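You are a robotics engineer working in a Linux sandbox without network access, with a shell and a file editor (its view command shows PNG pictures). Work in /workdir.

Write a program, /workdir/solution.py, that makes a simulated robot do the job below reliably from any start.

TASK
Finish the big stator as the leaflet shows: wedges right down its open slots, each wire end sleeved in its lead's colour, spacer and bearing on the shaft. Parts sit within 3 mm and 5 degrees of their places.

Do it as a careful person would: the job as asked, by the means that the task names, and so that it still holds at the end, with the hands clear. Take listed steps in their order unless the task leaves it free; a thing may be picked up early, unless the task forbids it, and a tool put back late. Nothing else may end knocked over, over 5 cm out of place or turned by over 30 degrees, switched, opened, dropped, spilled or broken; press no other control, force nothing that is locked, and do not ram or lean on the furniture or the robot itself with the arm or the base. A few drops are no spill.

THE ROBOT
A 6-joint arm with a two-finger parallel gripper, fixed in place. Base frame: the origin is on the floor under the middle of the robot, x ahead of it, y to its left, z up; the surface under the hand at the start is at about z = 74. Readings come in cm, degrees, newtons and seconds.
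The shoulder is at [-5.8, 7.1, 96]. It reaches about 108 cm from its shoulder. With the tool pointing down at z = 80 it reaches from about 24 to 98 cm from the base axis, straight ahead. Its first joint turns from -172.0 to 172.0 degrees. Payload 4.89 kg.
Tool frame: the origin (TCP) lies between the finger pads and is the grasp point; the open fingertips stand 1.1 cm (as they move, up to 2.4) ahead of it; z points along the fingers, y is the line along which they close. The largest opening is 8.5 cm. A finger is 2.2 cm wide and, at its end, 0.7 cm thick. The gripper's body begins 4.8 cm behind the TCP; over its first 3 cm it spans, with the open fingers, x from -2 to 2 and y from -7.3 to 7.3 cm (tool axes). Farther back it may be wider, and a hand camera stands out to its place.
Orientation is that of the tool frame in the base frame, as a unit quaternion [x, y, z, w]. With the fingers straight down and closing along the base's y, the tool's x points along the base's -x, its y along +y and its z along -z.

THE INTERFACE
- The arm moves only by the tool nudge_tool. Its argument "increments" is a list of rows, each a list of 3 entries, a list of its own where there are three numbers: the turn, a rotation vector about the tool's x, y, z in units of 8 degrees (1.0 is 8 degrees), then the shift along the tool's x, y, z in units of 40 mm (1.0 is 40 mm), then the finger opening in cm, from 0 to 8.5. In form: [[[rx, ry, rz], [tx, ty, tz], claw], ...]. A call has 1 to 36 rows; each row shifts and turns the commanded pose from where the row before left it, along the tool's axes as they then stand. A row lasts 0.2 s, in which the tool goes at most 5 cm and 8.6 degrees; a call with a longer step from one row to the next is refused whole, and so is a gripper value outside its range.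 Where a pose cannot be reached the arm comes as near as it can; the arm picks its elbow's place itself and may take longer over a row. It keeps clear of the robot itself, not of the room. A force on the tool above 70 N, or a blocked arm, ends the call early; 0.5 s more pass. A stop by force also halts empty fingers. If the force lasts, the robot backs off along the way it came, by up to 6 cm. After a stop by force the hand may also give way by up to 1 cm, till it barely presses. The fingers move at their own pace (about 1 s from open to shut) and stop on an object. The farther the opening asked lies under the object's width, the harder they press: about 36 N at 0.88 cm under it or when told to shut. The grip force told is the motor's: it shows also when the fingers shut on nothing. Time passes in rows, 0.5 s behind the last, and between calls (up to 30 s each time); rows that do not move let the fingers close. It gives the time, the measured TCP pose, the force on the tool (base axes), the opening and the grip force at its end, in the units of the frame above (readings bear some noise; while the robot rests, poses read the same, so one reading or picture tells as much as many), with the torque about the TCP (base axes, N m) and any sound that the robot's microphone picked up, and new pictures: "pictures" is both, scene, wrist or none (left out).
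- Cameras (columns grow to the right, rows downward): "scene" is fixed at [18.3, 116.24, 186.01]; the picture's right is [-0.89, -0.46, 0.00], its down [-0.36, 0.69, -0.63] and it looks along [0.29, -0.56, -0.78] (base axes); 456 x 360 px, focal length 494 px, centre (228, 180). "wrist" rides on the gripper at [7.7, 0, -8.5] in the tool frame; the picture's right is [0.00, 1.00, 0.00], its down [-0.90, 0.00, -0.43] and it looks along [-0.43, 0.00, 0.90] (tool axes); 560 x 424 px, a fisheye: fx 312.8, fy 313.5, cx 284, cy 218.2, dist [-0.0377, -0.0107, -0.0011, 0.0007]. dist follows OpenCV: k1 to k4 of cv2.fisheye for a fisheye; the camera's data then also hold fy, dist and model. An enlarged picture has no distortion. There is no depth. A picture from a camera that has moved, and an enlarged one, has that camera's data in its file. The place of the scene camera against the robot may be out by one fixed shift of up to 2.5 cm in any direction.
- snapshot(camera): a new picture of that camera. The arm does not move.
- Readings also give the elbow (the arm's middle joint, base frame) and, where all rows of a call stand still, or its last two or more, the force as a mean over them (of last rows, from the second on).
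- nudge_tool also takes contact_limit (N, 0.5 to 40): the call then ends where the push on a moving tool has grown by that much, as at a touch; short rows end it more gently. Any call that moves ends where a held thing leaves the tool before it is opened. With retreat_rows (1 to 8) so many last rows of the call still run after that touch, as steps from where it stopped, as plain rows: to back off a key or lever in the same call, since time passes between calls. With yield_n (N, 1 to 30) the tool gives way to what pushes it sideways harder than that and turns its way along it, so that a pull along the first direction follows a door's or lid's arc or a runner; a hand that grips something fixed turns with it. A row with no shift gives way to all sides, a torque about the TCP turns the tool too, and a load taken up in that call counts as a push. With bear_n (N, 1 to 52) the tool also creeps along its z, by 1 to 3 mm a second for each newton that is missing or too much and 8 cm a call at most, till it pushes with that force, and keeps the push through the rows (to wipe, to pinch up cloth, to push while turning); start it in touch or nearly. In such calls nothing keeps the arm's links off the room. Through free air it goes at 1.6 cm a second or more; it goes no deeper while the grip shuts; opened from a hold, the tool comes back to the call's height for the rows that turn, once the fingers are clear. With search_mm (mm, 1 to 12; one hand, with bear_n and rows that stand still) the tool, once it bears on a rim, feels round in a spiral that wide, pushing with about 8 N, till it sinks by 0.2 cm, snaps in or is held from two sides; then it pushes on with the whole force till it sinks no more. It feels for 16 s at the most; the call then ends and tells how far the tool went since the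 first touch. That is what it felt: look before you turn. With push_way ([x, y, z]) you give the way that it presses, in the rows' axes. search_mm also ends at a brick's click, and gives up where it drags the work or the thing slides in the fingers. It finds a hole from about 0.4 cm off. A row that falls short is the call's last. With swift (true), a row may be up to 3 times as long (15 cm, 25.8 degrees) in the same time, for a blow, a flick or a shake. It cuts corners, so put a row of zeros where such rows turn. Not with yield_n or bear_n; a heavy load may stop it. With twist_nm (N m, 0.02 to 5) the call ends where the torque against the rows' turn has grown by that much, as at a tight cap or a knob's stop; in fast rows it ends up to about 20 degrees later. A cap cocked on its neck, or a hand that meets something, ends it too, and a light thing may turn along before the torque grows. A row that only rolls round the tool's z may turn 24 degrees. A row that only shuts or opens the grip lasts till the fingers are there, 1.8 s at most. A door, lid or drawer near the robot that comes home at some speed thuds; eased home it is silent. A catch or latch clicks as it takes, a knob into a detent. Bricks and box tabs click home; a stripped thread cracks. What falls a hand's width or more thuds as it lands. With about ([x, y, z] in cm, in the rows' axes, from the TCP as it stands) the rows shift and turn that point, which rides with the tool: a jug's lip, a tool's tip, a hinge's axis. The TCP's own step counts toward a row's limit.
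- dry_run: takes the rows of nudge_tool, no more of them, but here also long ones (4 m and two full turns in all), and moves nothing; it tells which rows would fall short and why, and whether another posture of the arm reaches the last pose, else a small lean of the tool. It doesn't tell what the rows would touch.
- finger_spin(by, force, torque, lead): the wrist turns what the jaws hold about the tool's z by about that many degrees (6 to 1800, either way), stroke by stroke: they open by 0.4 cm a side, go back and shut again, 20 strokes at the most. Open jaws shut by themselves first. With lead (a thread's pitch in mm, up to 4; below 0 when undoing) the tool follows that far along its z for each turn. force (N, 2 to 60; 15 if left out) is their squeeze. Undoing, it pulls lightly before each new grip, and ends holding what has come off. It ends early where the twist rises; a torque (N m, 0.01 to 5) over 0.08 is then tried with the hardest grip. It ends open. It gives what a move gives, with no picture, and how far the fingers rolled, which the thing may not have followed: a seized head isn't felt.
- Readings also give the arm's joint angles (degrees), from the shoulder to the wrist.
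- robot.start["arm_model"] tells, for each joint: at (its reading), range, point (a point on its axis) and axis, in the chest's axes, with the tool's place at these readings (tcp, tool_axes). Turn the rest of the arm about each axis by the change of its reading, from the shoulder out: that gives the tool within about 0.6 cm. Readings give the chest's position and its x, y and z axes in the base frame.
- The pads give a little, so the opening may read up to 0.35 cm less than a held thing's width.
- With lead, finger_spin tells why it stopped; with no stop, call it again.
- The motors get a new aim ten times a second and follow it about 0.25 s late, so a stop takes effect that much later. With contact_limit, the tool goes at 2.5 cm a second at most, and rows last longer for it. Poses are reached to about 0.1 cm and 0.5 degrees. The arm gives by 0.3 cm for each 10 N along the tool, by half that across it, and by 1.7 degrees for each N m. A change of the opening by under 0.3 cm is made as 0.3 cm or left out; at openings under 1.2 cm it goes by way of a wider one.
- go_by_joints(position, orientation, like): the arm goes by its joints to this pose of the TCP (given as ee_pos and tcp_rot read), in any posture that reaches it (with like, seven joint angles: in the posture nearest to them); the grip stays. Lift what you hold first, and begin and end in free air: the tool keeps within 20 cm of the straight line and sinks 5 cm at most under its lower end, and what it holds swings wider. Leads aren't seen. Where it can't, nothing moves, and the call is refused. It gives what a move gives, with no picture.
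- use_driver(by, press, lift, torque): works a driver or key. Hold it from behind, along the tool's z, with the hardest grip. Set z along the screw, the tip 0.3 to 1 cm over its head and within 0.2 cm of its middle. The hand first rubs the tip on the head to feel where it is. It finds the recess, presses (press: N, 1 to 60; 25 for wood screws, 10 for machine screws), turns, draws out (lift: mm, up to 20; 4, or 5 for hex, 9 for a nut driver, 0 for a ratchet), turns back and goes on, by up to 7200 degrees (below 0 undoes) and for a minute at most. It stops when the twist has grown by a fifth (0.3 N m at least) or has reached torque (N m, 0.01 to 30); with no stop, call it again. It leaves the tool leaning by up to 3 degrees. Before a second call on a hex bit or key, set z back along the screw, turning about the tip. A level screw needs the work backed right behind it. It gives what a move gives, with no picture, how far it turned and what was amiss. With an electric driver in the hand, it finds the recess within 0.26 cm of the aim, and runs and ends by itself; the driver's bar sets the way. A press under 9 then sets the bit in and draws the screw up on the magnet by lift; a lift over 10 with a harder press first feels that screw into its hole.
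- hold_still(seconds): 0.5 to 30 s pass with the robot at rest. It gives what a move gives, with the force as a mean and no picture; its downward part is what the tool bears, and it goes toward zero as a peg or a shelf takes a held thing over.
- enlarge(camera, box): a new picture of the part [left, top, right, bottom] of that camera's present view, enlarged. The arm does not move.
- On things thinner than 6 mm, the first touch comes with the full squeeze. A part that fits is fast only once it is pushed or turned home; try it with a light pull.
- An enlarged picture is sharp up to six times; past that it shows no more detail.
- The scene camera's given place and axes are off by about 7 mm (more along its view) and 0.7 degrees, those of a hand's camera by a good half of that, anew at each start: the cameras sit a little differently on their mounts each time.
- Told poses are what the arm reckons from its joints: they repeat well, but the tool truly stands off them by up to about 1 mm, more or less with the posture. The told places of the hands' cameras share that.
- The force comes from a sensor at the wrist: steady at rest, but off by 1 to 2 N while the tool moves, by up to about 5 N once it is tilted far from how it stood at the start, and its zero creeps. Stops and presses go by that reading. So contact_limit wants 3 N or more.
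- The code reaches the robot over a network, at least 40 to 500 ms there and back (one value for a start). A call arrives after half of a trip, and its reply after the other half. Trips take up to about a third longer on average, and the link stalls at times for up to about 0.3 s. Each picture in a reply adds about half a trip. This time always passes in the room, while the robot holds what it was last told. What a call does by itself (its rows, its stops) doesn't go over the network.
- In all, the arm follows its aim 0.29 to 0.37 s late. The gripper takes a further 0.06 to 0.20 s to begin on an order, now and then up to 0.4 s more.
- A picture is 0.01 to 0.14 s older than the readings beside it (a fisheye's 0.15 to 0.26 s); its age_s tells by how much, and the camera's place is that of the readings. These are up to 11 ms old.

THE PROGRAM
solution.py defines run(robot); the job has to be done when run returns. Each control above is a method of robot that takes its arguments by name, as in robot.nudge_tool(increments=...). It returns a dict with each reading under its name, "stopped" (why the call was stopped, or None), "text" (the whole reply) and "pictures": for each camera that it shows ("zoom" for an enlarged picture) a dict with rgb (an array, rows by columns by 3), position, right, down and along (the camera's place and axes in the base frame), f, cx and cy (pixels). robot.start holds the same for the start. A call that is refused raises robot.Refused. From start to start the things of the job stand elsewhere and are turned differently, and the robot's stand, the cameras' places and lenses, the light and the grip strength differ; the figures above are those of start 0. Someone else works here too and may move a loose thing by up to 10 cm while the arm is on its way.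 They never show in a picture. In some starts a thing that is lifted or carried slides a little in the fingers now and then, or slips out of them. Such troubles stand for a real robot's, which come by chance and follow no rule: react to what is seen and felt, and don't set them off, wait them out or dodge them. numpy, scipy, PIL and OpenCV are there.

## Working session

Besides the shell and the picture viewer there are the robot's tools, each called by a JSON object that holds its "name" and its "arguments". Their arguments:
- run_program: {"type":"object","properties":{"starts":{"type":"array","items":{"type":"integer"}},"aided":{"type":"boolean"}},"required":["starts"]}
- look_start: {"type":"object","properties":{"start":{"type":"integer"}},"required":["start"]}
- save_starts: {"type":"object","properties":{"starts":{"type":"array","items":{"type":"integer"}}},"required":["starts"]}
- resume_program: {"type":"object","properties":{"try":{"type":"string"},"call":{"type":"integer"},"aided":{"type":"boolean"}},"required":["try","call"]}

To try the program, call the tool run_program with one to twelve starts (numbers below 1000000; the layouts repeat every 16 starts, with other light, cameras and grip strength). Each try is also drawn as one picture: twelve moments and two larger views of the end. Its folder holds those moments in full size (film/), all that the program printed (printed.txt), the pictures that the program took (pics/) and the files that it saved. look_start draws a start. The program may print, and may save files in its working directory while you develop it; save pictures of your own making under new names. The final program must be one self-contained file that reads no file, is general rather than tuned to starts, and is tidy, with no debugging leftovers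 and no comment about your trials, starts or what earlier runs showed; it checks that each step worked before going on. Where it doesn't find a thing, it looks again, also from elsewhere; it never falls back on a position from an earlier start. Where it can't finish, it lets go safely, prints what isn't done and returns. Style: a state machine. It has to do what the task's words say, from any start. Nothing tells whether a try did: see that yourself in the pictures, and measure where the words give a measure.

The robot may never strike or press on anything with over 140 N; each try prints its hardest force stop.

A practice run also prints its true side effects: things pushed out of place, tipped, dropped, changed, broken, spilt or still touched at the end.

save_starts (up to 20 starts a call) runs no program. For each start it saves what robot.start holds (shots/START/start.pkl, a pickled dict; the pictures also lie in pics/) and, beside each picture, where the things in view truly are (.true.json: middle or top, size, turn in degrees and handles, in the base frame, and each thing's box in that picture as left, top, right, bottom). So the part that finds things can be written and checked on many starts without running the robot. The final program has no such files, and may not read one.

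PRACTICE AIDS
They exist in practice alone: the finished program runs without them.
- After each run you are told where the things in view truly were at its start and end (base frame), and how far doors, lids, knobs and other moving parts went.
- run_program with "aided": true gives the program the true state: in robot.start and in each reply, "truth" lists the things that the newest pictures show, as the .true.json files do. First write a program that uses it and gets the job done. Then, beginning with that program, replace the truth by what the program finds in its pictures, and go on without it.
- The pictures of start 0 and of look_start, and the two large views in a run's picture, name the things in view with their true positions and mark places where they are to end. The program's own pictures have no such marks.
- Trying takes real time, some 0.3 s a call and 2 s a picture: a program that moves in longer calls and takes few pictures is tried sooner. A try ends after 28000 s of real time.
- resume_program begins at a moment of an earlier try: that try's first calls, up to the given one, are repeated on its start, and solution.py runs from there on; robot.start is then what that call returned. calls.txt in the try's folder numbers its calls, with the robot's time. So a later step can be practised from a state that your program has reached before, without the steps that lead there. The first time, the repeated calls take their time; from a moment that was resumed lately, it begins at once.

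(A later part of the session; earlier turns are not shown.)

```bash
cd /workdir; cat dev/p2_parts.py
```

```text
# ---------------------------------------------------------------- fitting shapes to edges

class Pose:
    """A place and axes; `pose(points)` takes points of its own frame to the outer one."""

    def __init__(self, at, axes=np.eye(3)):
        self.at, self.axes = np.asarray(at, float), axes

    def __call__(self, points):
        return self.at + np.asarray(points) @ self.axes.T

    def __matmul__(self, inner):
        return Pose(self(inner.at), self.axes @ inner.axes)

    def inverse(self):
        return Pose(-self.at @ self.axes, self.axes.T)

    def moved(self, x):
        """Shifted by x[:3] and turned by x[3:], in its own axes."""
        return self @ Pose(x[:3], turn(x[3:]))

    @property
    def yaw(self):
        return bearing_of(self.axes[:, 0])


def level(at, yaw):
    return Pose(at, turn(UP * yaw))


def box(length, width, low, high):
    return np.array([[x * length / 2, y * width / 2, z] for x in (-1, 1) for y in (-1, 1) for z in (low, high)])


def outline(corners, spacing):
    """The edges of a convex body: its silhouette in a view, with normals that point outward."""
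    def edges(view, pose):
        pixels = view.project(pose(corners))
        hull = cv2.convexHull(pixels.astype(np.float32), returnPoints=False)[:, 0]
        own, normals = [], []
        for i, j in zip(hull, np.roll(hull, -1)):
            n = max(round(np.linalg.norm(corners[j] - corners[i]) / spacing), 1)
            points = corners[i] + (np.arange(n)[:, None] + 0.5) / n * (corners[j] - corners[i])
            here = view.project(pose(points))
            along = unit(view.project(pose(points + 0.001 * (corners[j] - corners[i]))) - here)
            own.append(points)
            normals.append(np.stack([along[:, 1], -along[:, 0]], 1))
        return np.vstack(own), np.vstack(normals)
    return edges


def only(edges, wanted):
    """The part of the edges whose height in their own frame is wanted."""
    def some(view, pose):
        own, normals = edges(view, pose)
        keep = wanted(own[:, 2])
        return own[keep], normals[keep]
    return some


def far_end(edges):
    """The part of an outline that closes it at its upper end."""
    def some(view, pose):
        own, normals = edges(view, pose)
        top = UP * own[:, 2].max()
        keep = normals @ unit(view.project(pose(1.05 * top)) - view.project(pose(top))) > 0.7
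        return own[keep], normals[keep]
    return some


def edge_scores(view, image, edges, pose, shifts):
    """How much of the model lies on edges of the picture, for each shift of the pose."""
    own, normals = edges(view, pose)
    pixels = view.project(pose(own) + shifts[:, None])
    smooth = blurred(image.astype(np.float32), 1.2)
    right, down = (sample(cv2.Sobel(smooth, cv2.CV_32F, 1 - i, i) / 8, pixels).reshape(*pixels.shape[:2], -1)
                   for i in (0, 1))
    rise = right * normals[:, :1] + down * normals[:, 1:]
    rise = np.linalg.norm(rise, axis=-1) if image.ndim == 3 else rise[..., 0]
    rise = np.maximum(rise - np.linalg.norm(right * normals[:, 1:] - down * normals[:, :1], axis=-1), 0)
    return (rise / (rise + 2.5) * view.shows(pixels)).mean(1)


def seek(view, image, edges, guess, one, other):
    """The guess shifted by up to either vector, either way, to where its edges fit best, and the score."""
    a, b = np.meshgrid(*(np.linspace(-1, 1, 2 * round(np.linalg.norm(v) / 0.015) + 1) for v in (one, other)))
    a, b = a.ravel(), b.ravel()
    shifts = np.outer(a, one) + np.outer(b, other)
    scores = edge_scores(view, image, edges, guess, shifts)
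    best = np.argmax(scores * (1 - 0.1 * (a ** 2 + b ** 2)))
    return Pose(guess.at + shifts[best], guess.axes), scores[best]


def fit(view, image, edges, guess, spread, reaches, least):
    """The pose near the guess that lays the model's edges on the picture's, and the share that fits.

    `edges` gives model points with the picture direction in which the image rises there;
    `spread` is how far each of the guess's six values may be off; `reaches` are the search
    widths in cm, and `least` is the weakest slope that counts as an edge.
    """
    spread = np.asarray(spread, float)
    scale = view.f[0] / np.linalg.norm(guess.at - view.at)
    x = np.zeros(6)
    for reach in reaches:
        pose = guess.moved(x * spread)
        own, normals = edges(view, pose)
        pixels = view.project(pose(own))
        shown = view.shows(pixels)
        if shown.sum() < 8:
            return guess, 0.0
        found, slope = find_edges(image, pixels[shown], normals[shown], max(round(reach * scale), 2))
        good = slope > least
        own, found, normals = own[shown][good], found[good], normals[shown][good]

        def misfit(x):
            return np.sum((view.project(guess.moved(x * spread)(own)) - found) * normals, 1)

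        width = max(reach * scale / 4, 0.6)
        x = least_squares(lambda x: np.r_[np.arcsinh(2 * misfit(x) / width) / 2, 0.5 * x], x,
                          loss="soft_l1", f_scale=1.0).x
    return guess.moved(x * spread), np.sum(np.abs(misfit(x)) < max(0.025 * scale, 1.2)) / len(shown)


# ---------------------------------------------------------------- the parts

def ring_edges(height, rims):
    """The edges of a ring's bright top faces. A rim is (radius, chamfer, side on which it is dark)."""
    def edges(view, pose):
        toward = unit((view.at - pose.at) @ pose.axes * [1, 1, 0])
        own, normals = [], []
        for radius, chamfer, dark in rims:
            points, out = circle(UP * height, radius, 48)
            points += chamfer * (dark * out - UP) * (dark * out @ toward > -0.5)[:, None]
            own.append(points)
            normals.append(level_normals(view, pose(points), -dark * out @ pose.axes.T)[1])
        return np.vstack(own), np.vstack(normals)
    return edges


@dataclass(frozen=True, eq=False)
class Block:
    """A wooden block in which parts stand. Its frame: origin on the table, y along its length."""
    name: str
    size: tuple
    stands: np.ndarray


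@dataclass(frozen=True, eq=False)
class Kind:
    """A kind of part. Its frame: origin in the middle of its lower end, z up, y from pad to pad."""
    name: str
    height: float
    width: float
    edges: object
    foot: float  # the height of its lower end over the core once it is fitted
    held: float  # how much of its height the fingers take
    opening: float
    play: tuple  # how far it may be off its mouth along x and y and still go in
    push_fit: bool = False
    block: Block = None
    lying: object = None  # its edges when it lies along x

    @property
    def slender(self):
        return self.block is not None

    @property
    def radius(self):
        return max(self.width / 2, 0.33)


def rod_edges(corners, height, thickness):
    """The edges of a wedge or sleeve, standing and lying."""
    return dict(edges=outline(corners, 0.05),
                lying=outline(corners[:, [2, 0, 1]] + [-height / 2, 0, thickness / 2], 0.05))


BLOCK_HEIGHT, PEG_HEIGHT = 1.6, 2.0
WEDGE_BLOCK = Block("wedge block", (9.0, 15.5),
                    np.array([[x, y, 0.6] for x in (-2.5, 2.5) for y in (-5.4, -1.8, 1.8, 5.4)]))
PEG_BLOCK = Block("peg block", (5.0, 15.6), np.array([[0.0, y, BLOCK_HEIGHT] for y in (-5.7, -1.9, 1.9, 5.7)]))
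BLOCKS = (WEDGE_BLOCK, PEG_BLOCK)

WEDGE = Kind("wedge", 3.2, 0.28, foot=-2.13, held=1.0, opening=1.6, play=(0.15, 0.09),
             push_fit=True, block=WEDGE_BLOCK,
             **rod_edges(np.vstack([box(0.6, 0.28, 0.17, 3.03), box(0.4, 0.16, 0.0, 3.2)]), 3.2, 0.28))
SLEEVE = Kind("sleeve", 3.4, 0.6, foot=WINDING_TOP, held=1.0, opening=1.8, play=(0.11, 0.11),
              block=PEG_BLOCK, **rod_edges(np.vstack([circle(UP * z, 0.3, 20)[0] for z in (0, 3.4)]), 3.4, 0.6))
SPACER = Kind("spacer", 1.0, 2.3, foot=SHOULDER_TOP, held=0.65, opening=3.6, play=(0.09, 0.09),
              edges=ring_edges(1.0, [(1.12, 0.035, 1), (0.84, 0.07, -1)]))
BEARING = Kind("bearing", 1.3, 4.2, foot=SHOULDER_TOP + SPACER.height, held=1.0, opening=5.5, play=(0.09, 0.09),
               push_fit=True, edges=ring_edges(1.3, [(1.77, 0.035, -1), (1.137, 0.035, 1)]))


# ---------------------------------------------------------------- finding things on the table

def hues(rgb):
    """Red over green and green over blue."""
    return np.stack([log_ratio(rgb, 0, 1), log_ratio(rgb, 1, 2)], -1)


def ramp(value, low, high):
    return np.clip((value - low) / (high - low), 0, 1).astype(np.float32)


def table_hue(view, stator):
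    rgb, points = view.plan(stator.at - UP * CORE_HEIGHT, 25, 0.5)
    own = stator.inverse()(points)
    return np.median(hues(rgb)[(own[..., 0] < 0) & (np.hypot(own[..., 0], own[..., 1]) > 12)], 0)


def glares(rgb):
    return ramp(rgb[..., 0], 240, 250)


def is_table(rgb, tint):
    return ramp(np.linalg.norm(hues(rgb) - tint, axis=-1), 0.14, 0.08) * (rgb.max(-1) > 30) * (1 - glares(rgb))


def is_wood(rgb, tint):
    warm, yellow = np.moveaxis(hues(rgb) - tint, -1, 0)
    return np.maximum(ramp(warm, 0.1, 0.2) * ramp(warm, 0.65, 0.5) * ramp(yellow, -0.02, 0.05), glares(rgb))


def find_block(view, tint, centre, half, block):
    """The rough pose of the block, or None."""
    step = 0.4
    rgb, points = view.plan(centre + UP * BLOCK_HEIGHT, half, step)
    wood, table = is_wood(rgb, tint), is_table(rgb, tint)
    r, angle = polar_grid(12, step)
    best, pose = 0.6, None
    for yaw in range(0, 180, 6):
        a = np.radians(angle - yaw)
        out = np.maximum(abs(r * np.cos(a)) - block.size[0] / 2, abs(r * np.sin(a)) - block.size[1] / 2)
        band = (out > 0.8) & (out < 2.4)
        score = area_mean(wood, out < 0) * np.sqrt(np.abs(area_mean(table, band))) - 2 * area_mean(wood, band)
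        if score.max() > best:
            best, pose = score.max(), level(points[peak(score)] - UP * BLOCK_HEIGHT, yaw)
    log("  find", block.name, best)  #dbg
    return pose


def fit_block(view, guess, block):
    edges = outline(box(*block.size, 0, BLOCK_HEIGHT), 0.4)
    cool = 255 * log_ratio(view.rgb, 1, 0)
    pose, share = fit(view, cool, edges, guess, [2, 2, 0, 0, 0, 10], (1.2, 0.8, 0.4, 0.2), 4)
    log("  fit", block.name, pose.at, pose.yaw, share)  #dbg
    return pose if share > 0.4 else None


def find_ring(view, tint, centre, half, kind):
    """The rough pose of the spacer or the bearing, or None."""
    step = 0.12
    rgb, points = view.plan(centre + UP * kind.height, half, step)
    r, angle = polar_grid(kind.width / 2 + 1.7, step)
    sides = [abs(wrap(angle - a)) < 45 for a in range(0, 360, 90)]
    if kind is SPACER:
        warm, yellow = np.moveaxis(hues(rgb) - tint, -1, 0)
        image = np.maximum(ramp(yellow, 0.1, 0.3) * ramp(warm, 0.7, 0.55), glares(rgb))
        face, beside, least = (r > 0.8) & (r < 1.1), (r > 1.9) & (r < 2.3), 0.55
    else:
        image = np.log(grey(rgb) + 10)
        face, beside, least = (abs(r - 0.98) < 0.12) | (abs(r - 1.92) < 0.12), abs(r - 1.45) < 0.2, 0.2
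    score = np.min([area_mean(image, face & s) - area_mean(image, beside & s) / (1 + (kind is SPACER))
                    for s in sides], 0)
    score *= ramp(area_mean(is_table(rgb, tint), (r > kind.width / 2 + 0.7) & (r < kind.width / 2 + 1.6)), 0.2, 0.6)
    log("  find", kind.name, score.max(), points[peak(score)])  #dbg
    middle = points[peak(blurred(np.maximum(score - least, 0), 2.5))]
    return Pose(middle - UP * kind.height) if score.max() > least else None


def find_leaflet(view, tint, stator):
    """The pose of the leaflet's foot, with x pointing to the back."""
    step = 0.5
    rgb, points = view.plan(stator.at - UP * CORE_HEIGHT, 45, step)
    table = is_table(rgb, tint)
    warm, yellow = np.moveaxis(hues(rgb) - tint, -1, 0)
    bright = grey(rgb) / np.median(grey(rgb)[table > 0.9])
    paper = ramp(bright, 0.9, 1.1) * ramp(warm, 0.05, 0.1) * ramp(yellow, 0.08, 0.03)
    behind = stator.inverse()(points)[..., 0] > 5
    r, angle = polar_grid(22, step)
    best, pose = 1.2, None
    for yaw in stator.yaw + np.arange(-30, 31, 3):
        back, within = r * np.cos(np.radians(angle - yaw)), abs(r * np.sin(np.radians(angle - yaw))) < 21
        score = behind * (area_mean(paper, within & (back > 0) & (back < 1.5))
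                          + area_mean(table - paper, within & (back < 0) & (back > -1.5)))
        if score.max() > best:
            best, pose = score.max(), level(points[peak(score)], yaw)
    return pose


def stands_at(view, pose, kind, span):
    """The wedge or sleeve that stands within `span` of the pose, and how sure that is."""
    top = only(kind.edges, lambda z: z > kind.height - 1.5)
    return seek(view, view.rgb, top, pose, span * pose.axes[:, 0], span * pose.axes[:, 1])


def lies_at(view, pose, kind, span):
    """The wedge or sleeve that lies within `span` of the pose (x along it), and how sure that is."""
    guesses = [pose.moved([0, 0, 0, 0, 0, yaw]) for yaw in (-10, -5, 0, 5, 10)]
    pose = max((seek(view, view.rgb, kind.lying, guess, *(span * guess.axes.T[:2])) for guess in guesses),
               key=lambda found: found[1])[0]
    pose = fit(view, view.rgb, kind.lying, pose, [0.1, 0.1, 0, 0, 0, 3], (0.12, 0.08, 0.05), 3)[0]
    return pose, edge_scores(view, view.rgb, kind.lying, pose, np.zeros((1, 3)))[0]


def sleeve_colour(view, pose, tint):
    """The colour of the sleeve that stands here, from its hues and its brightness against the block."""
    def seen(height, radius):
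        return np.median(sample(view.rgb, view.project(pose(circle(UP * height, radius, 16)[0]))[None])[0], 0)

    top, ground = seen(SLEEVE.height, 0.24), seen(0, 1.2)
    looks = np.r_[hues(top) - tint, 0.5 * np.log((grey(top) + 8) / (grey(ground) + 8))]
    typical = dict(blue=(-0.1, -0.5, -0.1), red=(0.9, 0.1, -0.1), black=(0.2, 0.0, -0.35), yellow=(0.2, 0.55, 0.1))
    return min(typical, key=lambda colour: np.linalg.norm(looks - typical[colour]))


def tones(view, pose, kind):
    """Hues and brightness at points on the part."""
    if kind.slender:
        own = np.outer(np.linspace(0.3, 2.0, 24), UP)
    else:
        own = circle(UP * kind.height, 0.85 * kind.radius, 24)[0]
    rgb = sample(blurred(view.rgb, 2), view.project(pose(own))[None])[0]
    return np.c_[hues(rgb), 0.5 * np.log(grey(rgb) + 10)]


def read_leads(views, stator, tint):
    """The angle of the wire end that belongs to each colour of lead."""
    def shares(view, angle):
        own = np.linspace(1.4, 2.8, 15)[:, None, None] * heading(angle + np.linspace(-20, 20, 41)) + 0.7 * UP
        warm, yellow = np.moveaxis(hues(sample(view.rgb, view.project(stator(own)))) - tint, -1, 0)
        return np.mean([(warm > 0.65) & (yellow < 0.5), (warm < 0.55) & (yellow > 0.6), yellow < -0.3], (1, 2))

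    seen = np.median([[shares(view, angle) for angle in WIRE_ANGLES] for view in views], 0).T
    leads, wires = linear_sum_assignment(seen, maximize=True)
    log("  leads", seen[leads, wires], seen.sum())  #dbg
    if seen[leads, wires].min() < 0.02:
        raise Retry("can't tell the leads' colours")
    angles = {colour: WIRE_ANGLES[j] for colour, j in zip(("red", "yellow", "blue"), wires)}
    return dict(angles, black=(set(WIRE_ANGLES) - set(angles.values())).pop())


# ---------------------------------------------------------------- finding a part that has fallen

class Changes:
    """What pictures from several sides show as new against earlier ones from the same places."""

    HALF, STEP = 48, 0.12

    def __init__(self, views, befores, centre, kind, known):
        """Looks for a part of this kind. `known` lists posts (foot, height, radius) to pass over."""
        self.views, self.kind, self.corner = views, kind, centre - [self.HALF, self.HALF, 0]
        self.maps = []
        size = 2 * kind.radius / self.STEP
        for view, before in zip(views, befores):
            gain = np.median((view.rgb + 5.0) / (before.rgb + 5.0), (0, 1)).astype(np.float32)
            now = np.log(view.plan(centre, self.HALF, self.STEP)[0] + 25)
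            old = np.log(np.minimum(before.plan(centre, self.HALF, self.STEP)[0] * gain, 255) + 25)
            glitter = blurred(np.linalg.norm(old - blurred(old, 2), axis=-1), 2)
            change = np.linalg.norm(blurred(now - old, 0.8), axis=-1) - 2 * glitter
            around = cv2.medianBlur((40 * now).round().astype(np.uint8), 2 * round(max(size, 12)) + 1) / 40
            new = ramp(np.minimum(change, np.linalg.norm(now - around, axis=-1)), 0.1, 0.25)
            for foot, height, radius in known:
                rims = np.vstack([circle(foot + UP * z, radius + 0.1, 12)[0] for z in (0, height)])
                cv2.fillConvexPoly(new, cv2.convexHull(self.cells(view, rims).astype(np.int32)), 0)
            self.maps.append(blurred(new, 1.7) - 0.7 * blurred(new, size))

    def cells(self, view, points):
        """Where the points lie in the view's map."""
        rays = points - view.at
        on_table = view.at + rays * (self.corner[2] - view.at[2]) / rays[..., 2:]
        return (on_table - self.corner)[..., 1::-1] / self.STEP + 0.5

    def votes(self, points):
        """How many pictures show each of a 2-d array of points as new."""
        return sum(sample(new, self.cells(view, points)) for view, new in zip(self.views, self.maps))

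    def spots(self):
        """The places in space round which most is new."""
        step = 0.3
        across, heights = np.arange(0, 2 * self.HALF, step), np.arange(0.2, CORE_HEIGHT + SHAFT_TOP + 1, step)
        layer = self.corner + across[:, None, None] * heading(0) + across[:, None] * heading(90)
        votes = np.stack([self.votes(layer + UP * z) for z in heights], -1)
        votes = ndimage.gaussian_filter(votes, self.kind.radius / step)
        tops = np.argwhere(votes == ndimage.maximum_filter(votes, 7))
        tops = tops[np.argsort(-votes[tuple(tops.T)])[:16]]
        return layer[tops[:, 0], tops[:, 1]] + UP * heights[tops[:, 2:]]

    def fit(self, middle, axis, shifts=1, swings=1):
        """The votes, middle and axis of the part's best fit near this guess, with masks on what may change."""
        kind, random = self.kind, np.random.default_rng(0)
        for spread in np.geomspace(1.5, 0.04, 12):
            shift, swing, slide = spread * random.normal(size=(3, 300, 3)) * (np.arange(300) > 0)[:, None]
            axes = unit(axis + swing * swings * kind.slender)
            middles = middle + (0.3 * shift + 0.6 * slide[:, :1] * axes) * shifts
            if kind.slender:
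                shape = np.linspace(-0.47, 0.47, 16)[:, None, None] * kind.height * axes
            else:
                shape = circle(0, 0.95 * kind.radius, 16)[0][:, None]
            votes = self.votes(middles + shape).mean(0)
            middle, axis = middles[votes.argmax()], axes[votes.argmax()]
        return votes.max(), middle, axis

    def strays(self, least):
        """The fits with more than `least` votes, the surest first."""
        fits = sorted((self.fit(spot, UP) for spot in self.spots()), key=lambda found: -found[0])
        for v, m, a in fits[:3]: log("  fit", v, m, a)  #dbg
        return [found for found in fits if found[0] > least]
```

```bash
cd /workdir; sed -n 1,330p dev/p4_job.py
```

```text
# ---------------------------------------------------------------- the table

class Table:
    """What is known to stand on the table, and the room that it leaves."""

    def __init__(self, stator, overview):
        self.stator, self.overview = stator, overview
        self.top = stator.at[2] - CORE_HEIGHT
        self.tint = table_hue(overview, stator)
        self.leaflet = find_leaflet(overview, self.tint, stator) or stator @ Pose([9, 0, -CORE_HEIGHT])
        self.places = {}
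        self.standing = {block: np.ones(len(block.stands), bool) for block in BLOCKS}
        self.fitted = []  # (kind, place of its lower end)
        for thing in (*BLOCKS, SPACER, BEARING):
            self.spot(overview, thing, stator.at, 45)

    def on_top(self, place):
        return np.r_[place[:2], self.top]

    def spot(self, view, thing, centre, half):
        """Looks for a block or a ring in the picture and notes its pose."""
        find = find_block if isinstance(thing, Block) else find_ring
        pose = find(view, self.tint, self.on_top(centre), half, thing)
        if pose:
            self.places[thing] = pose
        return pose

    def forget(self, kind, place):
        """Notes that no part of this kind waits at the place."""
        self.places.pop(kind, None)
        if kind.block in self.places:
            stands = self.places[kind.block](kind.block.stands)
            self.standing[kind.block] &= np.linalg.norm(stands - place, axis=1) > 0.5

    def polar(self, point):
        """The distance from the shaft and the angle round it, which is 180 at the front."""
        own = self.stator.inverse()(point)
        return np.hypot(*own[:2]), bearing_of(own) % 360

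    def beside_block(self, block, points):
        x, y, _ = self.places[block].inverse()(points).T
        return np.maximum(abs(x) - block.size[0] / 2, abs(y) - block.size[1] / 2)

    def level_under(self, point):
        """The height of the table or of the block at this place."""
        on_block = any(self.beside_block(block, point) < 0 for block in BLOCKS if block in self.places)
        return self.top + BLOCK_HEIGHT * on_block

    def posts(self):
        """The pegs, and the parts that are fitted or known to wait: (foot, height, radius)."""
        parts = self.fitted + [(kind, self.places[kind].at) for kind in (SPACER, BEARING) if kind in self.places]
        parts += [(kind, self.places[kind.block](stand)) for kind in (WEDGE, SLEEVE) if kind.block in self.places
                  for stand in kind.block.stands[self.standing[kind.block]]]
        pegs = self.places[PEG_BLOCK](PEG_BLOCK.stands) if PEG_BLOCK in self.places else []
        return [(foot, kind.height, kind.radius) for kind, foot in parts] + [(foot, PEG_HEIGHT, 0.25) for foot in pegs]

    def gaps(self, points, floor=-np.inf):
        """The distance from each point to the nearest thing that rises over the floor."""
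        stator = self.stator
        posts = self.posts() + [(stator(UP * CORE_BOTTOM), WINDING_TOP - CORE_BOTTOM, CORE_R + 0.1),
                                (stator.at, SHOULDER_TOP, SPACER.radius), (stator.at, SHAFT_TOP, 0.8)]
        posts += [(stator(WIRE_R * heading(angle)), WIRE_TIP, 0.3) for angle in WIRE_ANGLES]
        x, y, z = points.T
        gaps = [np.maximum(np.hypot(x - foot[0], y - foot[1]) - radius, abs(z - foot[2] - height / 2) - height / 2)
                for foot, height, radius in posts if foot[2] + height > floor]
        gaps += [np.maximum(self.beside_block(block, points), z - self.top - BLOCK_HEIGHT)
                 for block in BLOCKS if block in self.places and self.top + BLOCK_HEIGHT > floor]
        if stator.at[2] > floor:
            gaps.append(np.maximum(abs(stator.inverse()(points)[:, :2]).max(1) - STAND_HALF, z - stator.at[2]))
        back, aside, up = self.leaflet.inverse()(points).T
        return np.min(gaps + [np.maximum(abs(aside) - 24, 0.45 * up - 0.89 * back)], 0)

    def lookouts(self, near):
        """Places that between them show the whole table, the nearest first."""
        places = [self.on_top(self.stator(r * heading(a)))
                  for r, angles in ((14, (90, 180, 270)), (32, (70, 120, 180, 240, 290))) for a in angles]
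        return [self.on_top(near)] + sorted(places, key=lambda place: np.linalg.norm((place - near)[:2]))

    def free_place(self, near):
        """A place on the bare table in front of the stator, with room all round."""
        places = np.array([self.on_top(self.stator(r * heading(a)))
                           for r in range(15, 25, 3) for a in range(120, 241, 10)])
        around = places[:, None] + np.vstack([circle(0, r, 12)[0] for r in (2, 5, 8)])
        bare = is_table(sample(self.overview.rgb, self.overview.project(around)), self.tint).mean(1)
        merit = np.minimum(self.gaps(places + UP * 0.1), 11) + 15 * bare - 0.08 * np.linalg.norm(places - near, axis=1)
        return places[np.argmax(merit)]


# ---------------------------------------------------------------- the job

@dataclass
class Task:
    name: str
    kind: Kind
    angle: float = 0.0
    colour: str = ""
    done: bool = False


class Job:
    """The state machine. Each state is a method that returns the next one.

    survey -> choose -> find -> pick -> carry -> insert -> seat or check -> tick_off -> choose ... -> park
    A part that has fallen goes find -> search -> pick or gather, and by way of drag or lay_down
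    where it lies awkwardly. Any trouble leads to recover, and over a wedge's pocket on to straighten.
    """

    MOST_TROUBLES = 20  # with one part
    ROUND = 13.0  # parts are carried round the stator at this distance from its shaft
    # Views that show the table all round the stator: x and y in the stator's frame, yaw, lean.
    SIGHTS = ((0, 0, 120, -10), (0, -6, 120, -10), (-12, -12, 90, -10), (0, 0, 60, -10), (-18, -6, 30, -10),
              (1, 0, 0, 25),
              (-18, 6, -30, -10), (0, 0, -60, -10), (-12, 12, -90, -10), (0, 6, -120, -10), (0, 0, -120, -10))

    def __init__(self, robot):
        self.robot, self.hand = robot, Hand(robot)
        self.table = self.stator = None
        self.stations, self.befores = [], []  # stops that overlook the table, and how it looked from them
        self.tasks, self.task = [], None
        self.troubles = 0
        self.mislaid = False
        self.part = None  # its pose where it stands or lies
        self.grasp = None  # how it is to be taken
        self.failed = []  # (place, yaw, opening) of the grasps that haven't got hold of it
        self.pocket = None  # the place in its block from which a wedge was last taken
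        self.held = None  # its pose in the tool frame
        self.tone = None  # its colour
        self.mouth = None

    def run(self):
        state = self.survey
        while state:
            log("STATE", state.__name__, self.task and self.task.name)  #dbg
            note(job=self, state=state.__name__)  #dbg
            try:
                state = state()
            except (Retry, self.robot.Refused) as trouble:
                print(f"{self.task.name if self.task else 'survey'}: {trouble}")
                log("RETRY", trouble)  #dbg
                self.troubles += 1
                state = self.recover if self.troubles < self.MOST_TROUBLES + 8 else None
        left = [task.name for task in self.tasks if not task.done] if self.tasks else ["everything"]
        print("Not done: " + ", ".join(left) if left else "The stator is finished.")

    # ---- moving about

    @property
    def cruise(self):
        """The TCP's height at which the hand clears the shaft."""
        return self.stator.at[2] + SHAFT_TOP + 6.5

    def room(self, stop, opening, floor=-np.inf):
        """How far hand and wrist stay clear of things at this stop."""
        points = Pose(stop[0], pointing_down(*stop[1:]))(hand_hull(round(opening, 1)))
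        wrist = self.hand.wrist(*stop)
        return min(self.table.gaps(points, floor).min(), self.table.gaps(wrist).min() - 6,
                   wrist[:, 2].min() - self.table.top - 8.3)

    def merit(self, stop, opening, floor):
        """Ranks the ways to stand at a place: room and reach first, then the least turn."""
        place, yaw, lean = stop
        roll = abs(self.hand.roll(*stop))
        reach = self.hand.spare_reach(place + 3 * UP, yaw, lean)
        return min(self.room(stop, opening, floor), reach, (165 - roll) / 10, 1.5) * (1 - roll / 900)

    def doubt(self, stop, opening):
        """How much the failed grasps speak against this one: those of its sort nearby, and the same one again."""
        apart = [(np.linalg.norm(stop[0] - place), abs(wrap(stop[1] - yaw)))
                 for place, yaw, tried in self.failed if (tried == 0) == (opening == 0)]
        return sum(0.5 * (way < 6) + 0.5 * (way < 0.8 and angle < 25) for way, angle in apart)

    def best_grasp(self, part, grasps, floor):
        """The grasp with the most room and liking and the least doubt, and its merit."""
        best = (-np.inf, None, None)
        for grasp in sorted(grasps, key=lambda grasp: -grasp.liking):
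            if grasp.liking + 1.5 < best[0]:
                break
            stop = grasp.stop(part)
            merit = self.merit(stop, grasp.opening, floor)
            worth = merit + grasp.liking - self.doubt(stop, grasp.opening) if merit > 0.15 else merit - 9
            best = max(best, (worth, grasp, merit), key=lambda entry: entry[0])
        log("  grasp", best[1].at, best[1].yaw, best[1].lean, best[1].opening, "merit", best[2])  #dbg
        return best[1:]

    def route(self, place, yaw, lean, height):
        """Stops that lead up to the height, round the stator's front and to above the place."""
        hand = self.hand
        (r0, a0), (r1, a1) = self.table.polar(hand.at), self.table.polar(place)
        a0, a1 = a1 if r0 < 2 else a0, a0 if r1 < 2 else a1
        ends = np.array([[r0, a0, swing_of(hand.at, hand.yaw), hand.lean], [r1, a1, swing_of(place, yaw), lean]])
        steps = np.linspace(*ends, int((np.ptp(ends, axis=0) / [8, 20, 30, 20]).max()) + 3)
        stops = [(np.r_[hand.at[:2], max(hand.at[2], height)], hand.yaw, hand.lean)]
        for i, (r, angle, swing, tilt) in enumerate(steps):
            at = self.stator(max(r, self.ROUND * hand.holds) * heading(angle))
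            at[2] = max(height, hand.at[2] * (i == 0), place[2] * (i == len(steps) - 1))
            stops.append((at, bearing_of(at) + swing, tilt))
        stops.append((np.r_[place[:2], max(place[2], height)], yaw, lean))
        return [hand.within_reach(*stop) for stop in stops]

    def go(self, place, yaw, lean=0.0):
        """Goes to the place: the empty hand over everything, a part no higher than it needs to."""
        hand = self.hand
        lowest = self.cruise
        if hand.holds:
            over_stator = max(self.table.polar(at)[0] < CORE_R + 3 for at in (hand.at, place))
            lowest = self.stator.at[2] + np.linalg.norm(self.held.at) + 2.0 + 2.5 * (over_stator and self.mislaid)
        for height in np.arange(lowest, self.cruise + 7, 3):
            stops = self.route(place, yaw, lean, height)
            if min(self.room(stop, hand.width) for stop in stops[:-1]) > 2:
                break
        hand.travel(*stops, (place, yaw, lean))

    def look_from(self, stop):
        hand = self.hand
        hand.opening = hand.WIDEST
        self.go(*hand.within_reach(*stop))
        hand.send([hand.row()])
        return hand.look()

    def look_at(self, place, turn_by=0):
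        """A picture of the place, from another side after each trouble."""
        yaw = bearing_of(place) + (0, 35, -35)[(self.troubles + turn_by) % 3]
        place = self.hand.viewpoint(self.table.on_top(place), 33, yaw, 0)[0]
        return self.look_from((np.r_[place[:2], self.cruise], yaw, 0))

    # ---- seeing things

    def locate(self, thing):
        """Looks for a block or a ring where it was last seen, then all over the table."""
        table = self.table
        near = table.places[thing].at if thing in table.places else self.hand.at
        for i, lookout in enumerate(table.lookouts(near)):
            view = self.look_at(lookout, i)
            pose = table.spot(view, thing, lookout, 24)
            if pose and np.linalg.norm(pose.at - lookout) > 6:
                view = self.look_at(pose.at, i)
                pose = table.spot(view, thing, pose.at, 16)
            if pose and isinstance(thing, Block):
                pose = fit_block(view, pose, thing)
            if pose:
                return pose
        table.places.pop(thing, None)
        return None

    def see_stands(self, kind):
        """Finds the kind's block; gives the parts that stand in it by colour, the clearest one of each."""
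        table, block = self.table, kind.block
        pose = self.locate(block)
        if pose is None:
            self.troubles += 4
            raise Retry(f"can't find the {block.name}")
        view = self.hand.zoom(pose(box(*block.size, 0, 5)))
        table.places[block] = pose = fit_block(view, pose, block) or pose
        found = [stands_at(view, pose @ Pose(stand), kind, 0.15) for stand in block.stands]
        scores = np.array([score for _, score in found])
        table.standing[block] = scores > 0.47
        log("  stands", scores)  #dbg
        return {sleeve_colour(view, found[i][0], table.tint) if kind is SLEEVE else "": pose @ Pose(block.stands[i])
                for i in np.argsort(scores) if table.standing[block][i]}

    def see_part(self, pose):
        """An enlarged picture of the task's part at this pose, and the image in which its edges show."""
        kind = self.task.kind
        view = self.hand.zoom(pose(box(kind.width + 0.6, kind.width + 0.6, 0, kind.height)))
        return view, view.rgb if kind.slender else grey(view.rgb)

    def see_held(self, *spans, least=0.25):
        """Measures the part in the fingers: whether it has slid down, and where it is within the spans."""
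        hand, kind = self.hand, self.task.kind
        if not hand.holds:
            raise Retry("it slipped out")
        pose, score = hand.pose @ self.held, 1.0
        view, image = self.see_part(pose)
        if self.held.axes[2, 2] < -0.92:
            top, aside = far_end(kind.edges) if kind.slender else kind.edges, 0.06 * hand.axes[:, 1]
            firm = seek(view, grey(view.rgb), top, pose, 0.15 * UP, aside)[1]
            slid, loose = seek(view, grey(view.rgb), top, Pose(pose.at - 0.6 * UP, pose.axes), 0.4 * UP, aside)
            if loose > max(firm + 0.08, 0.22):
                log("  SLID", firm, loose, slid.at - pose.at)  #dbg
                pose = Pose(np.r_[pose.at[:2], slid.at[2]], pose.axes)
        if spans:
            pose, score = seek(view, image, only(kind.edges, lambda z: z < 1.4), pose, *spans)
            log("  held", (hand.pose @ self.held).inverse()(pose.at), score, hand.width)  #dbg
        truth_near(hand, pose @ Pose(UP * kind.height / 2), kind.name)  #dbg
        self.held = hand.pose.inverse() @ pose
        self.tone = np.median(tones(view, pose, kind), 0)
        if score < least:
            raise Retry("it sits badly in the fingers")

    def see_stator(self):
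        """The stator as the camera sees it from here, which takes out the arm's own error."""
        own, outward = stator_edges([task.angle for task in self.tasks if task.kind is WEDGE and not task.done])
        close = np.linalg.norm((self.stator(own) - self.hand.at)[:, :2], axis=1) < 8
        own, outward = own[close], outward[close]
        view = self.hand.zoom(self.stator(own))

        def edges(view, pose):
            return own, level_normals(view, pose(own), outward @ pose.axes.T)[1]

        pose, share = fit(view, grey(view.rgb), edges, self.stator, [0.1, 0.1, 0, 0, 0, 0], (0.15, 0.08, 0.05), 4)
        log("  stator", pose.at - self.stator.at, share, len(own))  #dbg
        return pose if share * len(own) > 20 and np.linalg.norm(pose.at - self.stator.at) < 0.25 else self.stator

    def mouth_on(self, stator):
        """Where the task's part goes in; x is the way of a wedge's broad side."""
        kind, angle = self.task.kind, self.task.angle
        if kind is WEDGE:
            return stator @ level(SLOT_R * heading(angle), angle + 90)
        if kind is SLEEVE:
            return stator @ level(WIRE_R * heading(angle) + UP * WIRE_TIP, angle + 180)
        return stator @ Pose(UP * SHAFT_TOP)

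    @property
    def home(self):
        """The pose in which the task's part is to end."""
        return Pose(np.r_[self.mouth.at[:2], self.stator.at[2] + self.task.kind.foot], self.mouth.axes)

    # ---- states

    def survey(self):
        """Finds the stator, calibrates the hand camera on it, reads its leads and looks over the table."""
        hand = self.hand
        rough = None
        if self.troubles % 2 == 0:
            scene = View(self.robot.snapshot(camera="scene")["pictures"]["scene"])
            rough = find_stator(scene, np.array([45, 0, 81.0]), 90)
        if rough is None:
            rough = 70 * heading((30, 0, 60, -30)[self.troubles // 2 % 4]) + 81 * UP
```

```bash
cd /workdir; sed -n 330,640p dev/p4_job.py
```

```text
            rough = 70 * heading((30, 0, 60, -30)[self.troubles // 2 % 4]) + 81 * UP
        hand.travel(hand.within_reach(*hand.viewpoint(rough, 40, bearing_of(rough), 8)))
        overview = hand.look()
        rough = find_stator(overview, rough, 30)
        if rough is None:
            raise Retry("can't find the stator")
        rough = rough - UP * 0.55
        azimuth = bearing_of(rough) + (0, 25, -25)[self.troubles % 3]
        views = []
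        for yaw, lean, distance in ((0, 10, 28), (-80, 0, 26), (0, -20, 28), (80, 0, 26)):
            hand.travel(hand.within_reach(*hand.viewpoint(rough + UP, distance, azimuth + yaw, lean)))
            views.append(hand.zoom(np.vstack([circle(rough, 7.3, 12)[0], rough + UP * 9])))
        stator, _ = calibrate(views, rough, 2.0)

        hand.opening = 0
        hand.travel((stator(UP * (SHAFT_TOP + 5 + finger_reach(0))), azimuth, 0),
                    (stator(UP * (SHAFT_TOP + 1 + finger_reach(0))), azimuth, 0))
        if not hand.feel_down(1.8):
            raise Retry("can't feel the shaft")
        felt = np.r_[stator.at[:2], hand.at[2] - finger_reach(0) - SHAFT_TOP]
        log("  felt", felt[2], stator.at[2])  #dbg
        hand.shift(UP * 3, pace=1)
        self.stator, hand.mount = calibrate(views, felt, 0.01)
        self.table = Table(self.stator, overview.correct(hand.mount))
        leads = read_leads(views, self.stator, self.table.tint)

        self.stations = [hand.viewpoint(self.stator([x, y, -CORE_HEIGHT]), 38, self.stator.yaw + yaw, lean)
                         for x, y, yaw, lean in self.SIGHTS]
        self.befores = [self.look_from(stop) for stop in self.stations]
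        self.tasks = ([Task(f"wedge at {angle} degrees", WEDGE, angle) for angle in SLOT_ORDER]
                      + [Task("spacer", SPACER), Task("bearing", BEARING)]
                      + [Task(f"{colour} sleeve", SLEEVE, leads[colour], colour) for colour in SLEEVE_ORDER])
        return self.choose

    def choose(self):
        task = next((task for task in self.tasks if not task.done), None)
        if task is not self.task:
            self.task, self.troubles, self.mislaid, self.failed = task, 0, False, []
        return self.find if task and self.troubles < self.MOST_TROUBLES else self.park

    def find(self):
        """Finds the part where it waits: a ring on the table, a wedge or sleeve in its block."""
        kind = self.task.kind
        self.part = self.see_stands(kind).get(self.task.colour) if kind.block else self.locate(kind)
        if self.part and len(self.failed) > 1 and self.troubles % 2:  # it may only seem to stand there
            self.table.forget(kind, self.part.at)
            return self.search
        return self.search if self.part is None or (kind is WEDGE and self.mislaid) else self.pick

    def pick(self):
        """Takes the standing part by its top."""
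        hand, kind, part = self.hand, self.task.kind, self.part
        self.table.forget(kind, part.at)
        self.pocket = part if kind is WEDGE else None
        grasp, _ = self.best_grasp(part, standing_grasps(kind, kind.opening), part.at[2] + kind.height - kind.held)
        place, yaw, lean = grasp.stop(part)
        self.failed.append((place, yaw, grasp.opening))
        hand.opening = grasp.opening
        self.go(place + UP * (kind.held + 1.5), yaw, lean)

        part = level(part.at, yaw)
        view, image = self.see_part(part)
        if kind.slender:
            part, score = stands_at(view, part, kind, 0.35)
        else:
            part, score = seek(view, image, kind.edges, part, *(0.6 * part.axes.T[:2]))
        log("  part", part.at, part.at - self.part.at, score, yaw, lean)  #dbg
        if score < 0.3:
            raise Retry("it isn't where it was")
        hand.settle(place + part.at - self.part.at + UP * (kind.held + 0.4))
        if not hand.shift(-UP * (kind.held + 0.4), pace=0.3, contact_limit=5):
            raise Retry("the fingers met something")
        hand.grip(0)
        if abs(hand.width - kind.width) > 0.2:
            hand.grip(kind.opening)
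            raise Retry("it isn't in the fingers")
        self.held, self.failed = hand.pose.inverse() @ part, []
        hand.shift(UP * 3.0, pace=0.3)
        self.see_held(0.15 * part.axes[:, 0], 0.12 * part.axes[:, 1])
        return self.carry

    def search(self):
        """Finds a fallen part by what has changed since the survey, and sees how it lies."""
        table, kind, spare = self.table, self.task.kind, self.part
        if kind is WEDGE:
            self.see_stands(SLEEVE)
        for ring in (SPACER, BEARING):
            if ring in table.places and ring is not kind:
                self.locate(ring)
        views = [self.look_from(stop) for stop in self.stations]
        self.mouth = self.mouth_on(self.stator)
        log_strays(self)  #dbg
        changes = Changes(views, self.befores, table.on_top(self.stator.at), kind, table.posts())
        for votes, middle, axis in changes.strays(2.7 if self.troubles < 5 else 2.2):
            ground = table.level_under(middle)
            if np.linalg.norm((middle - self.mouth.at)[:2]) < 0.4 and abs(axis[2]) > 0.95:
                return self.seat if kind.push_fit else self.check
            stands = changes.fit(np.r_[middle[:2], ground + kind.height / 2], UP, [1, 1, 0], 0)
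            lies = changes.fit(np.r_[middle[:2], ground + 0.25], heading(bearing_of(axis)), [1, 1, 0], [1, 1, 0])
            log("  stray", votes, middle, axis, stands[0], lies[0])  #dbg
            if kind is SLEEVE and stands[0] > 0.85 * votes:
                self.part = level(np.r_[stands[1][:2], ground], bearing_of(middle))
                return self.pick
            flat = kind.slender and lies[0] > 0.85 * votes
            middle, axis = lies[1:] if flat else (middle, axis)
            part = level(np.r_[middle[:2], max(middle[2] - 0.45, ground)], bearing_of(axis))
            extent = kind.height / 2 * np.hypot(*axis[:2]) * kind.slender
            grasps = fallen_grasps(kind, extent, flat, on_table=part.at[2] < table.top + 0.4)
            self.grasp, merit = self.best_grasp(part, grasps, part.at[2] + 0.8)
            can_wait = spare and kind is WEDGE and middle[2] < self.stator.at[2] - 1
            if merit > (1.0 if can_wait else -0.15):
                self.part = part
                return self.gather
        if spare is None:
            self.troubles += 4
            raise Retry("can't find it, or can't get at it")
        return self.pick

    def gather(self):
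        """Takes up a fallen part: by its end with the tool laid over, else as there is room."""
        hand, kind, part, grasp = self.hand, self.task.kind, self.part, self.grasp
        place, yaw, lean = grasp.stop(part)
        self.failed.append((place, yaw, grasp.opening))
        hand.opening = grasp.opening
        self.go(place - 3 * pointing_down(yaw, lean / 2)[:, 2], yaw, lean)
        if kind.slender and part.at[2] == self.table.level_under(part.at):
            seen, score = lies_at(hand.zoom(circle(part.at, 3.0, 12)[0]), part, kind, 0.45)
            log("  lies", seen.at - part.at, wrap(seen.yaw - part.yaw), score)  #dbg
            part = seen if score > 0.45 else part
        place, yaw, lean = grasp.stop(part)
        hand.travel((place + UP * 1.5, yaw, lean))
        hand.settle(place + UP * 1.2, 0.08)
        hand.feel_down(1.9)
        sunk = UP * (hand.at[2] - place[2])
        log("  touched", sunk[2], hand.push)  #dbg
        if grasp.opening == 0:
            return self.drag
        hand.grip(0)

        along, side = heading(hand.yaw), heading(hand.yaw + 90)
        on_edge = hand.width < 0.44
        axes = np.stack([-UP, side, along] if on_edge else [side, UP, along], 1)
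        middle = part.at + sunk + UP * (0.3 if on_edge else kind.width / 2)
        self.held = hand.pose.inverse() @ Pose(middle - along * kind.height / 2, axes)
        if hand.width < 0.2 or not hand.shift(UP * 1.5, pace=0.3, contact_limit=12):
            hand.grip(grasp.opening)
            raise Retry("it isn't in the fingers")
        self.failed = []
        hand.shift(-2 * pointing_down(yaw, lean / 2)[:, 2])
        if lean < FLAT_LEAN:
            return self.lay_down
        self.see_held(0.3 * along, 0.15 * side, least=0.5)
        return self.carry

    def drag(self):
        """Draws the part on which the shut fingertips rest out into the open."""
        hand = self.hand
        self.troubles += 1

        def openness(way):
            path = np.outer([0.5, 1, 2, 3, 4, 5], way)
            rooms = [self.room((hand.at + step, hand.yaw, hand.lean), 0) for step in path]
            return np.minimum(self.table.gaps(self.part.at + path), 5).sum() + 10 * np.minimum(rooms, 1).sum()

        way = max(heading(np.arange(0.0, 360, 20)), key=openness)
        hand.shift(-0.35 * UP, pace=0.2)
        hand.shift(5 * way, pace=0.2, contact_limit=10)
        log("  dragged", way, hand.push)  #dbg
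        hand.shift(UP * 3)
        return self.choose

    def lay_down(self):
        """Lays what the fingers hold on a free place of the table, and tips it over if it stands."""
        hand = self.hand
        self.troubles += 1
        self.mislaid = True
        place = self.table.free_place(hand.at)
        yaw = bearing_of(place) + (0 if hand.width > 1 else 90)
        lean = hand.lean if self.task.kind.slender or self.troubles % 2 else 40
        self.go(place + UP * 4 - pointing_down(yaw, lean)[:, 2] * finger_reach(hand.width), yaw, lean)
        hand.feel_down(5.0)
        hand.grip(min(hand.width + 1.2, hand.WIDEST))
        hand.shift(UP * 1.6, 2.5 * hand.axes[:, 1], UP * 3, pace=0.4)
        return self.choose

    def carry(self):
        """Brings the part upright over its mouth."""
        kind, mouth = self.task.kind, self.mouth_on(self.stator)
        up = self.held.axes[:, 2]
        lean = np.degrees(np.arctan2(up[0], -up[2]))
        yaws = [mouth.yaw]
        if kind is WEDGE:
            yaws = mouth.yaw - bearing_of(pointing_down(0, lean) @ self.held.axes[:, 0]) + np.array([0, 180])
        stops = [(mouth.at + UP * 2 - pointing_down(yaw, lean) @ self.held.at, yaw, lean) for yaw in yaws]
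        self.go(*max(stops, key=lambda stop: self.merit(stop, kind.width, self.stator.at[2] + 6)))
        return self.insert

    def insert(self):
        """Sets the part into its mouth; where it lands on the rim, tries the places round about."""
        hand, kind = self.hand, self.task.kind
        self.mouth = mouth = self.mouth_on(self.see_stator())
        self.see_held()
        entry = mouth.at - hand.axes @ self.held.at
        for step in ((0, 0), (0, 1), (0, -1), (1, 0), (-1, 0), (1, 1), (-1, -1), (1, -1), (-1, 1),
                     (0, 2), (0, -2), (2, 0), (-2, 0)):
            hand.settle(entry + mouth.axes @ np.r_[np.multiply(step, kind.play), 0.3])
            if not hand.holds or hand.press(entry[2] - 0.45, 6 if kind is SLEEVE else 11) < 0.15:
                break
            log("  missed", step)  #dbg
            hand.relax()
            hand.shift(UP * 0.3)
        else:
            raise Retry("it doesn't go in")
        if not hand.holds:
            raise Retry("it slipped out")
        depth = 0.75 if kind.push_fit else mouth.at[2] - self.home.at[2] + 0.1
        left = hand.press(entry[2] - depth, 13 if kind.push_fit else 5)
        log("  inserted", left)  #dbg
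        hand.relax()
        if left > 0.45 and hand.holds and not kind.push_fit:
            raise Retry("it doesn't go down")
        hand.grip(hand.width + 1.0)
        hand.shift(UP * (kind.held + 0.8))
        return self.seat if kind.push_fit else self.check

    def seat(self):
        """Pushes a wedge or the bearing home with the fingertips, and feels that it is."""
        hand, kind = self.hand, self.task.kind
        goal = self.home.at + UP * kind.height
        if kind is WEDGE:
            opening, yaw = 0, self.mouth.yaw + 90
            goal -= 0.5 * heading(yaw)
        else:
            opening, yaw = 1.8, self.mouth.yaw
        goal[2] += finger_reach(opening)
        above = goal + UP * (self.mouth.at[2] - self.home.at[2] + 0.2)
        if np.linalg.norm((hand.at - above)[:2]) > 4 or hand.at[2] > above[2] + 3:
            self.go(above + UP * 2, yaw)
        hand.travel((np.r_[hand.at[:2], above[2] + 2], hand.yaw, hand.lean))
        hand.opening = opening
        hand.travel((above + UP * 2, yaw, 0), (above, yaw, 0))
        hand.settle(above, 0.06)
        hand.press(goal[2], 48)
        if hand.push < 40:
            hand.shift(-UP * 0.3, pace=0.15, rest=2)
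        proud, push = hand.at[2] - goal[2], hand.push
        log("  seated", proud, push)  #dbg
        hand.shift(UP * 3)
        if proud > 0.22:
            self.troubles += 4
            return self.seat if self.troubles < self.MOST_TROUBLES else self.park
        if proud < -0.22 or push < 3:
            raise Retry("it isn't in its place")
        return self.tick_off

    def check(self):
        """Sees that a sleeve or the spacer sits where it should; where it doesn't show, looks from other sides."""
        hand, home = self.hand, self.home
        hand.shift(UP * 2, pace=1)
        for attempt in range(3):
            if attempt or np.linalg.norm((hand.at - home.at)[:2]) > 4:
                yaw = self.mouth.yaw + (0, 40, -40)[attempt]
                self.go(np.r_[hand.viewpoint(home.at, 24, yaw, 0)[0][:2], self.cruise], yaw)
            view, _ = self.see_part(home)
            unlike = np.median(np.linalg.norm(tones(view, home, self.task.kind) - self.tone, axis=1))
            log("  check []", unlike)  #dbg
            if unlike < 0.35:
                return self.tick_off
        raise Retry("it isn't in its place")

    def tick_off(self):
        self.task.done = True
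        self.table.fitted.append((self.task.kind, self.home.at))
        return self.choose

    def recover(self):
        """Gets the hand clear and empty."""
        hand = self.hand
        self.mislaid = True
        hand.shift(UP * 3)
        if not self.tasks:
            return self.survey if self.troubles < 8 else None
        if hand.holds:
            return self.lay_down
        return self.straighten if self.pocket and np.linalg.norm((hand.at - self.pocket.at)[:2]) < 2.5 else self.choose

    def straighten(self):
        """Nips edgewise over the pocket, which sets upright a wedge that has dropped back in askew."""
        hand, across = self.hand, level(self.pocket.at, self.pocket.yaw + 90)
        self.pocket = None
        grasp, merit = self.best_grasp(across, standing_grasps(WEDGE, 4.0), across.at[2] + WEDGE.height - WEDGE.held)
        if merit > 0:
            place, yaw, lean = grasp.stop(across)
            hand.opening = grasp.opening
            self.go(place + UP * 3, yaw, lean)
            hand.settle(place + UP * 2.5, 0.08)
            if not hand.feel_down(2.5):
                hand.grip(0.75)
                hand.grip(grasp.opening)
            hand.shift(UP * 3)
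        return self.choose

    def park(self):
        self.look_at(self.stator([-8, 0, 0]))
        return None


def run(robot):
    Job(robot).run()
```

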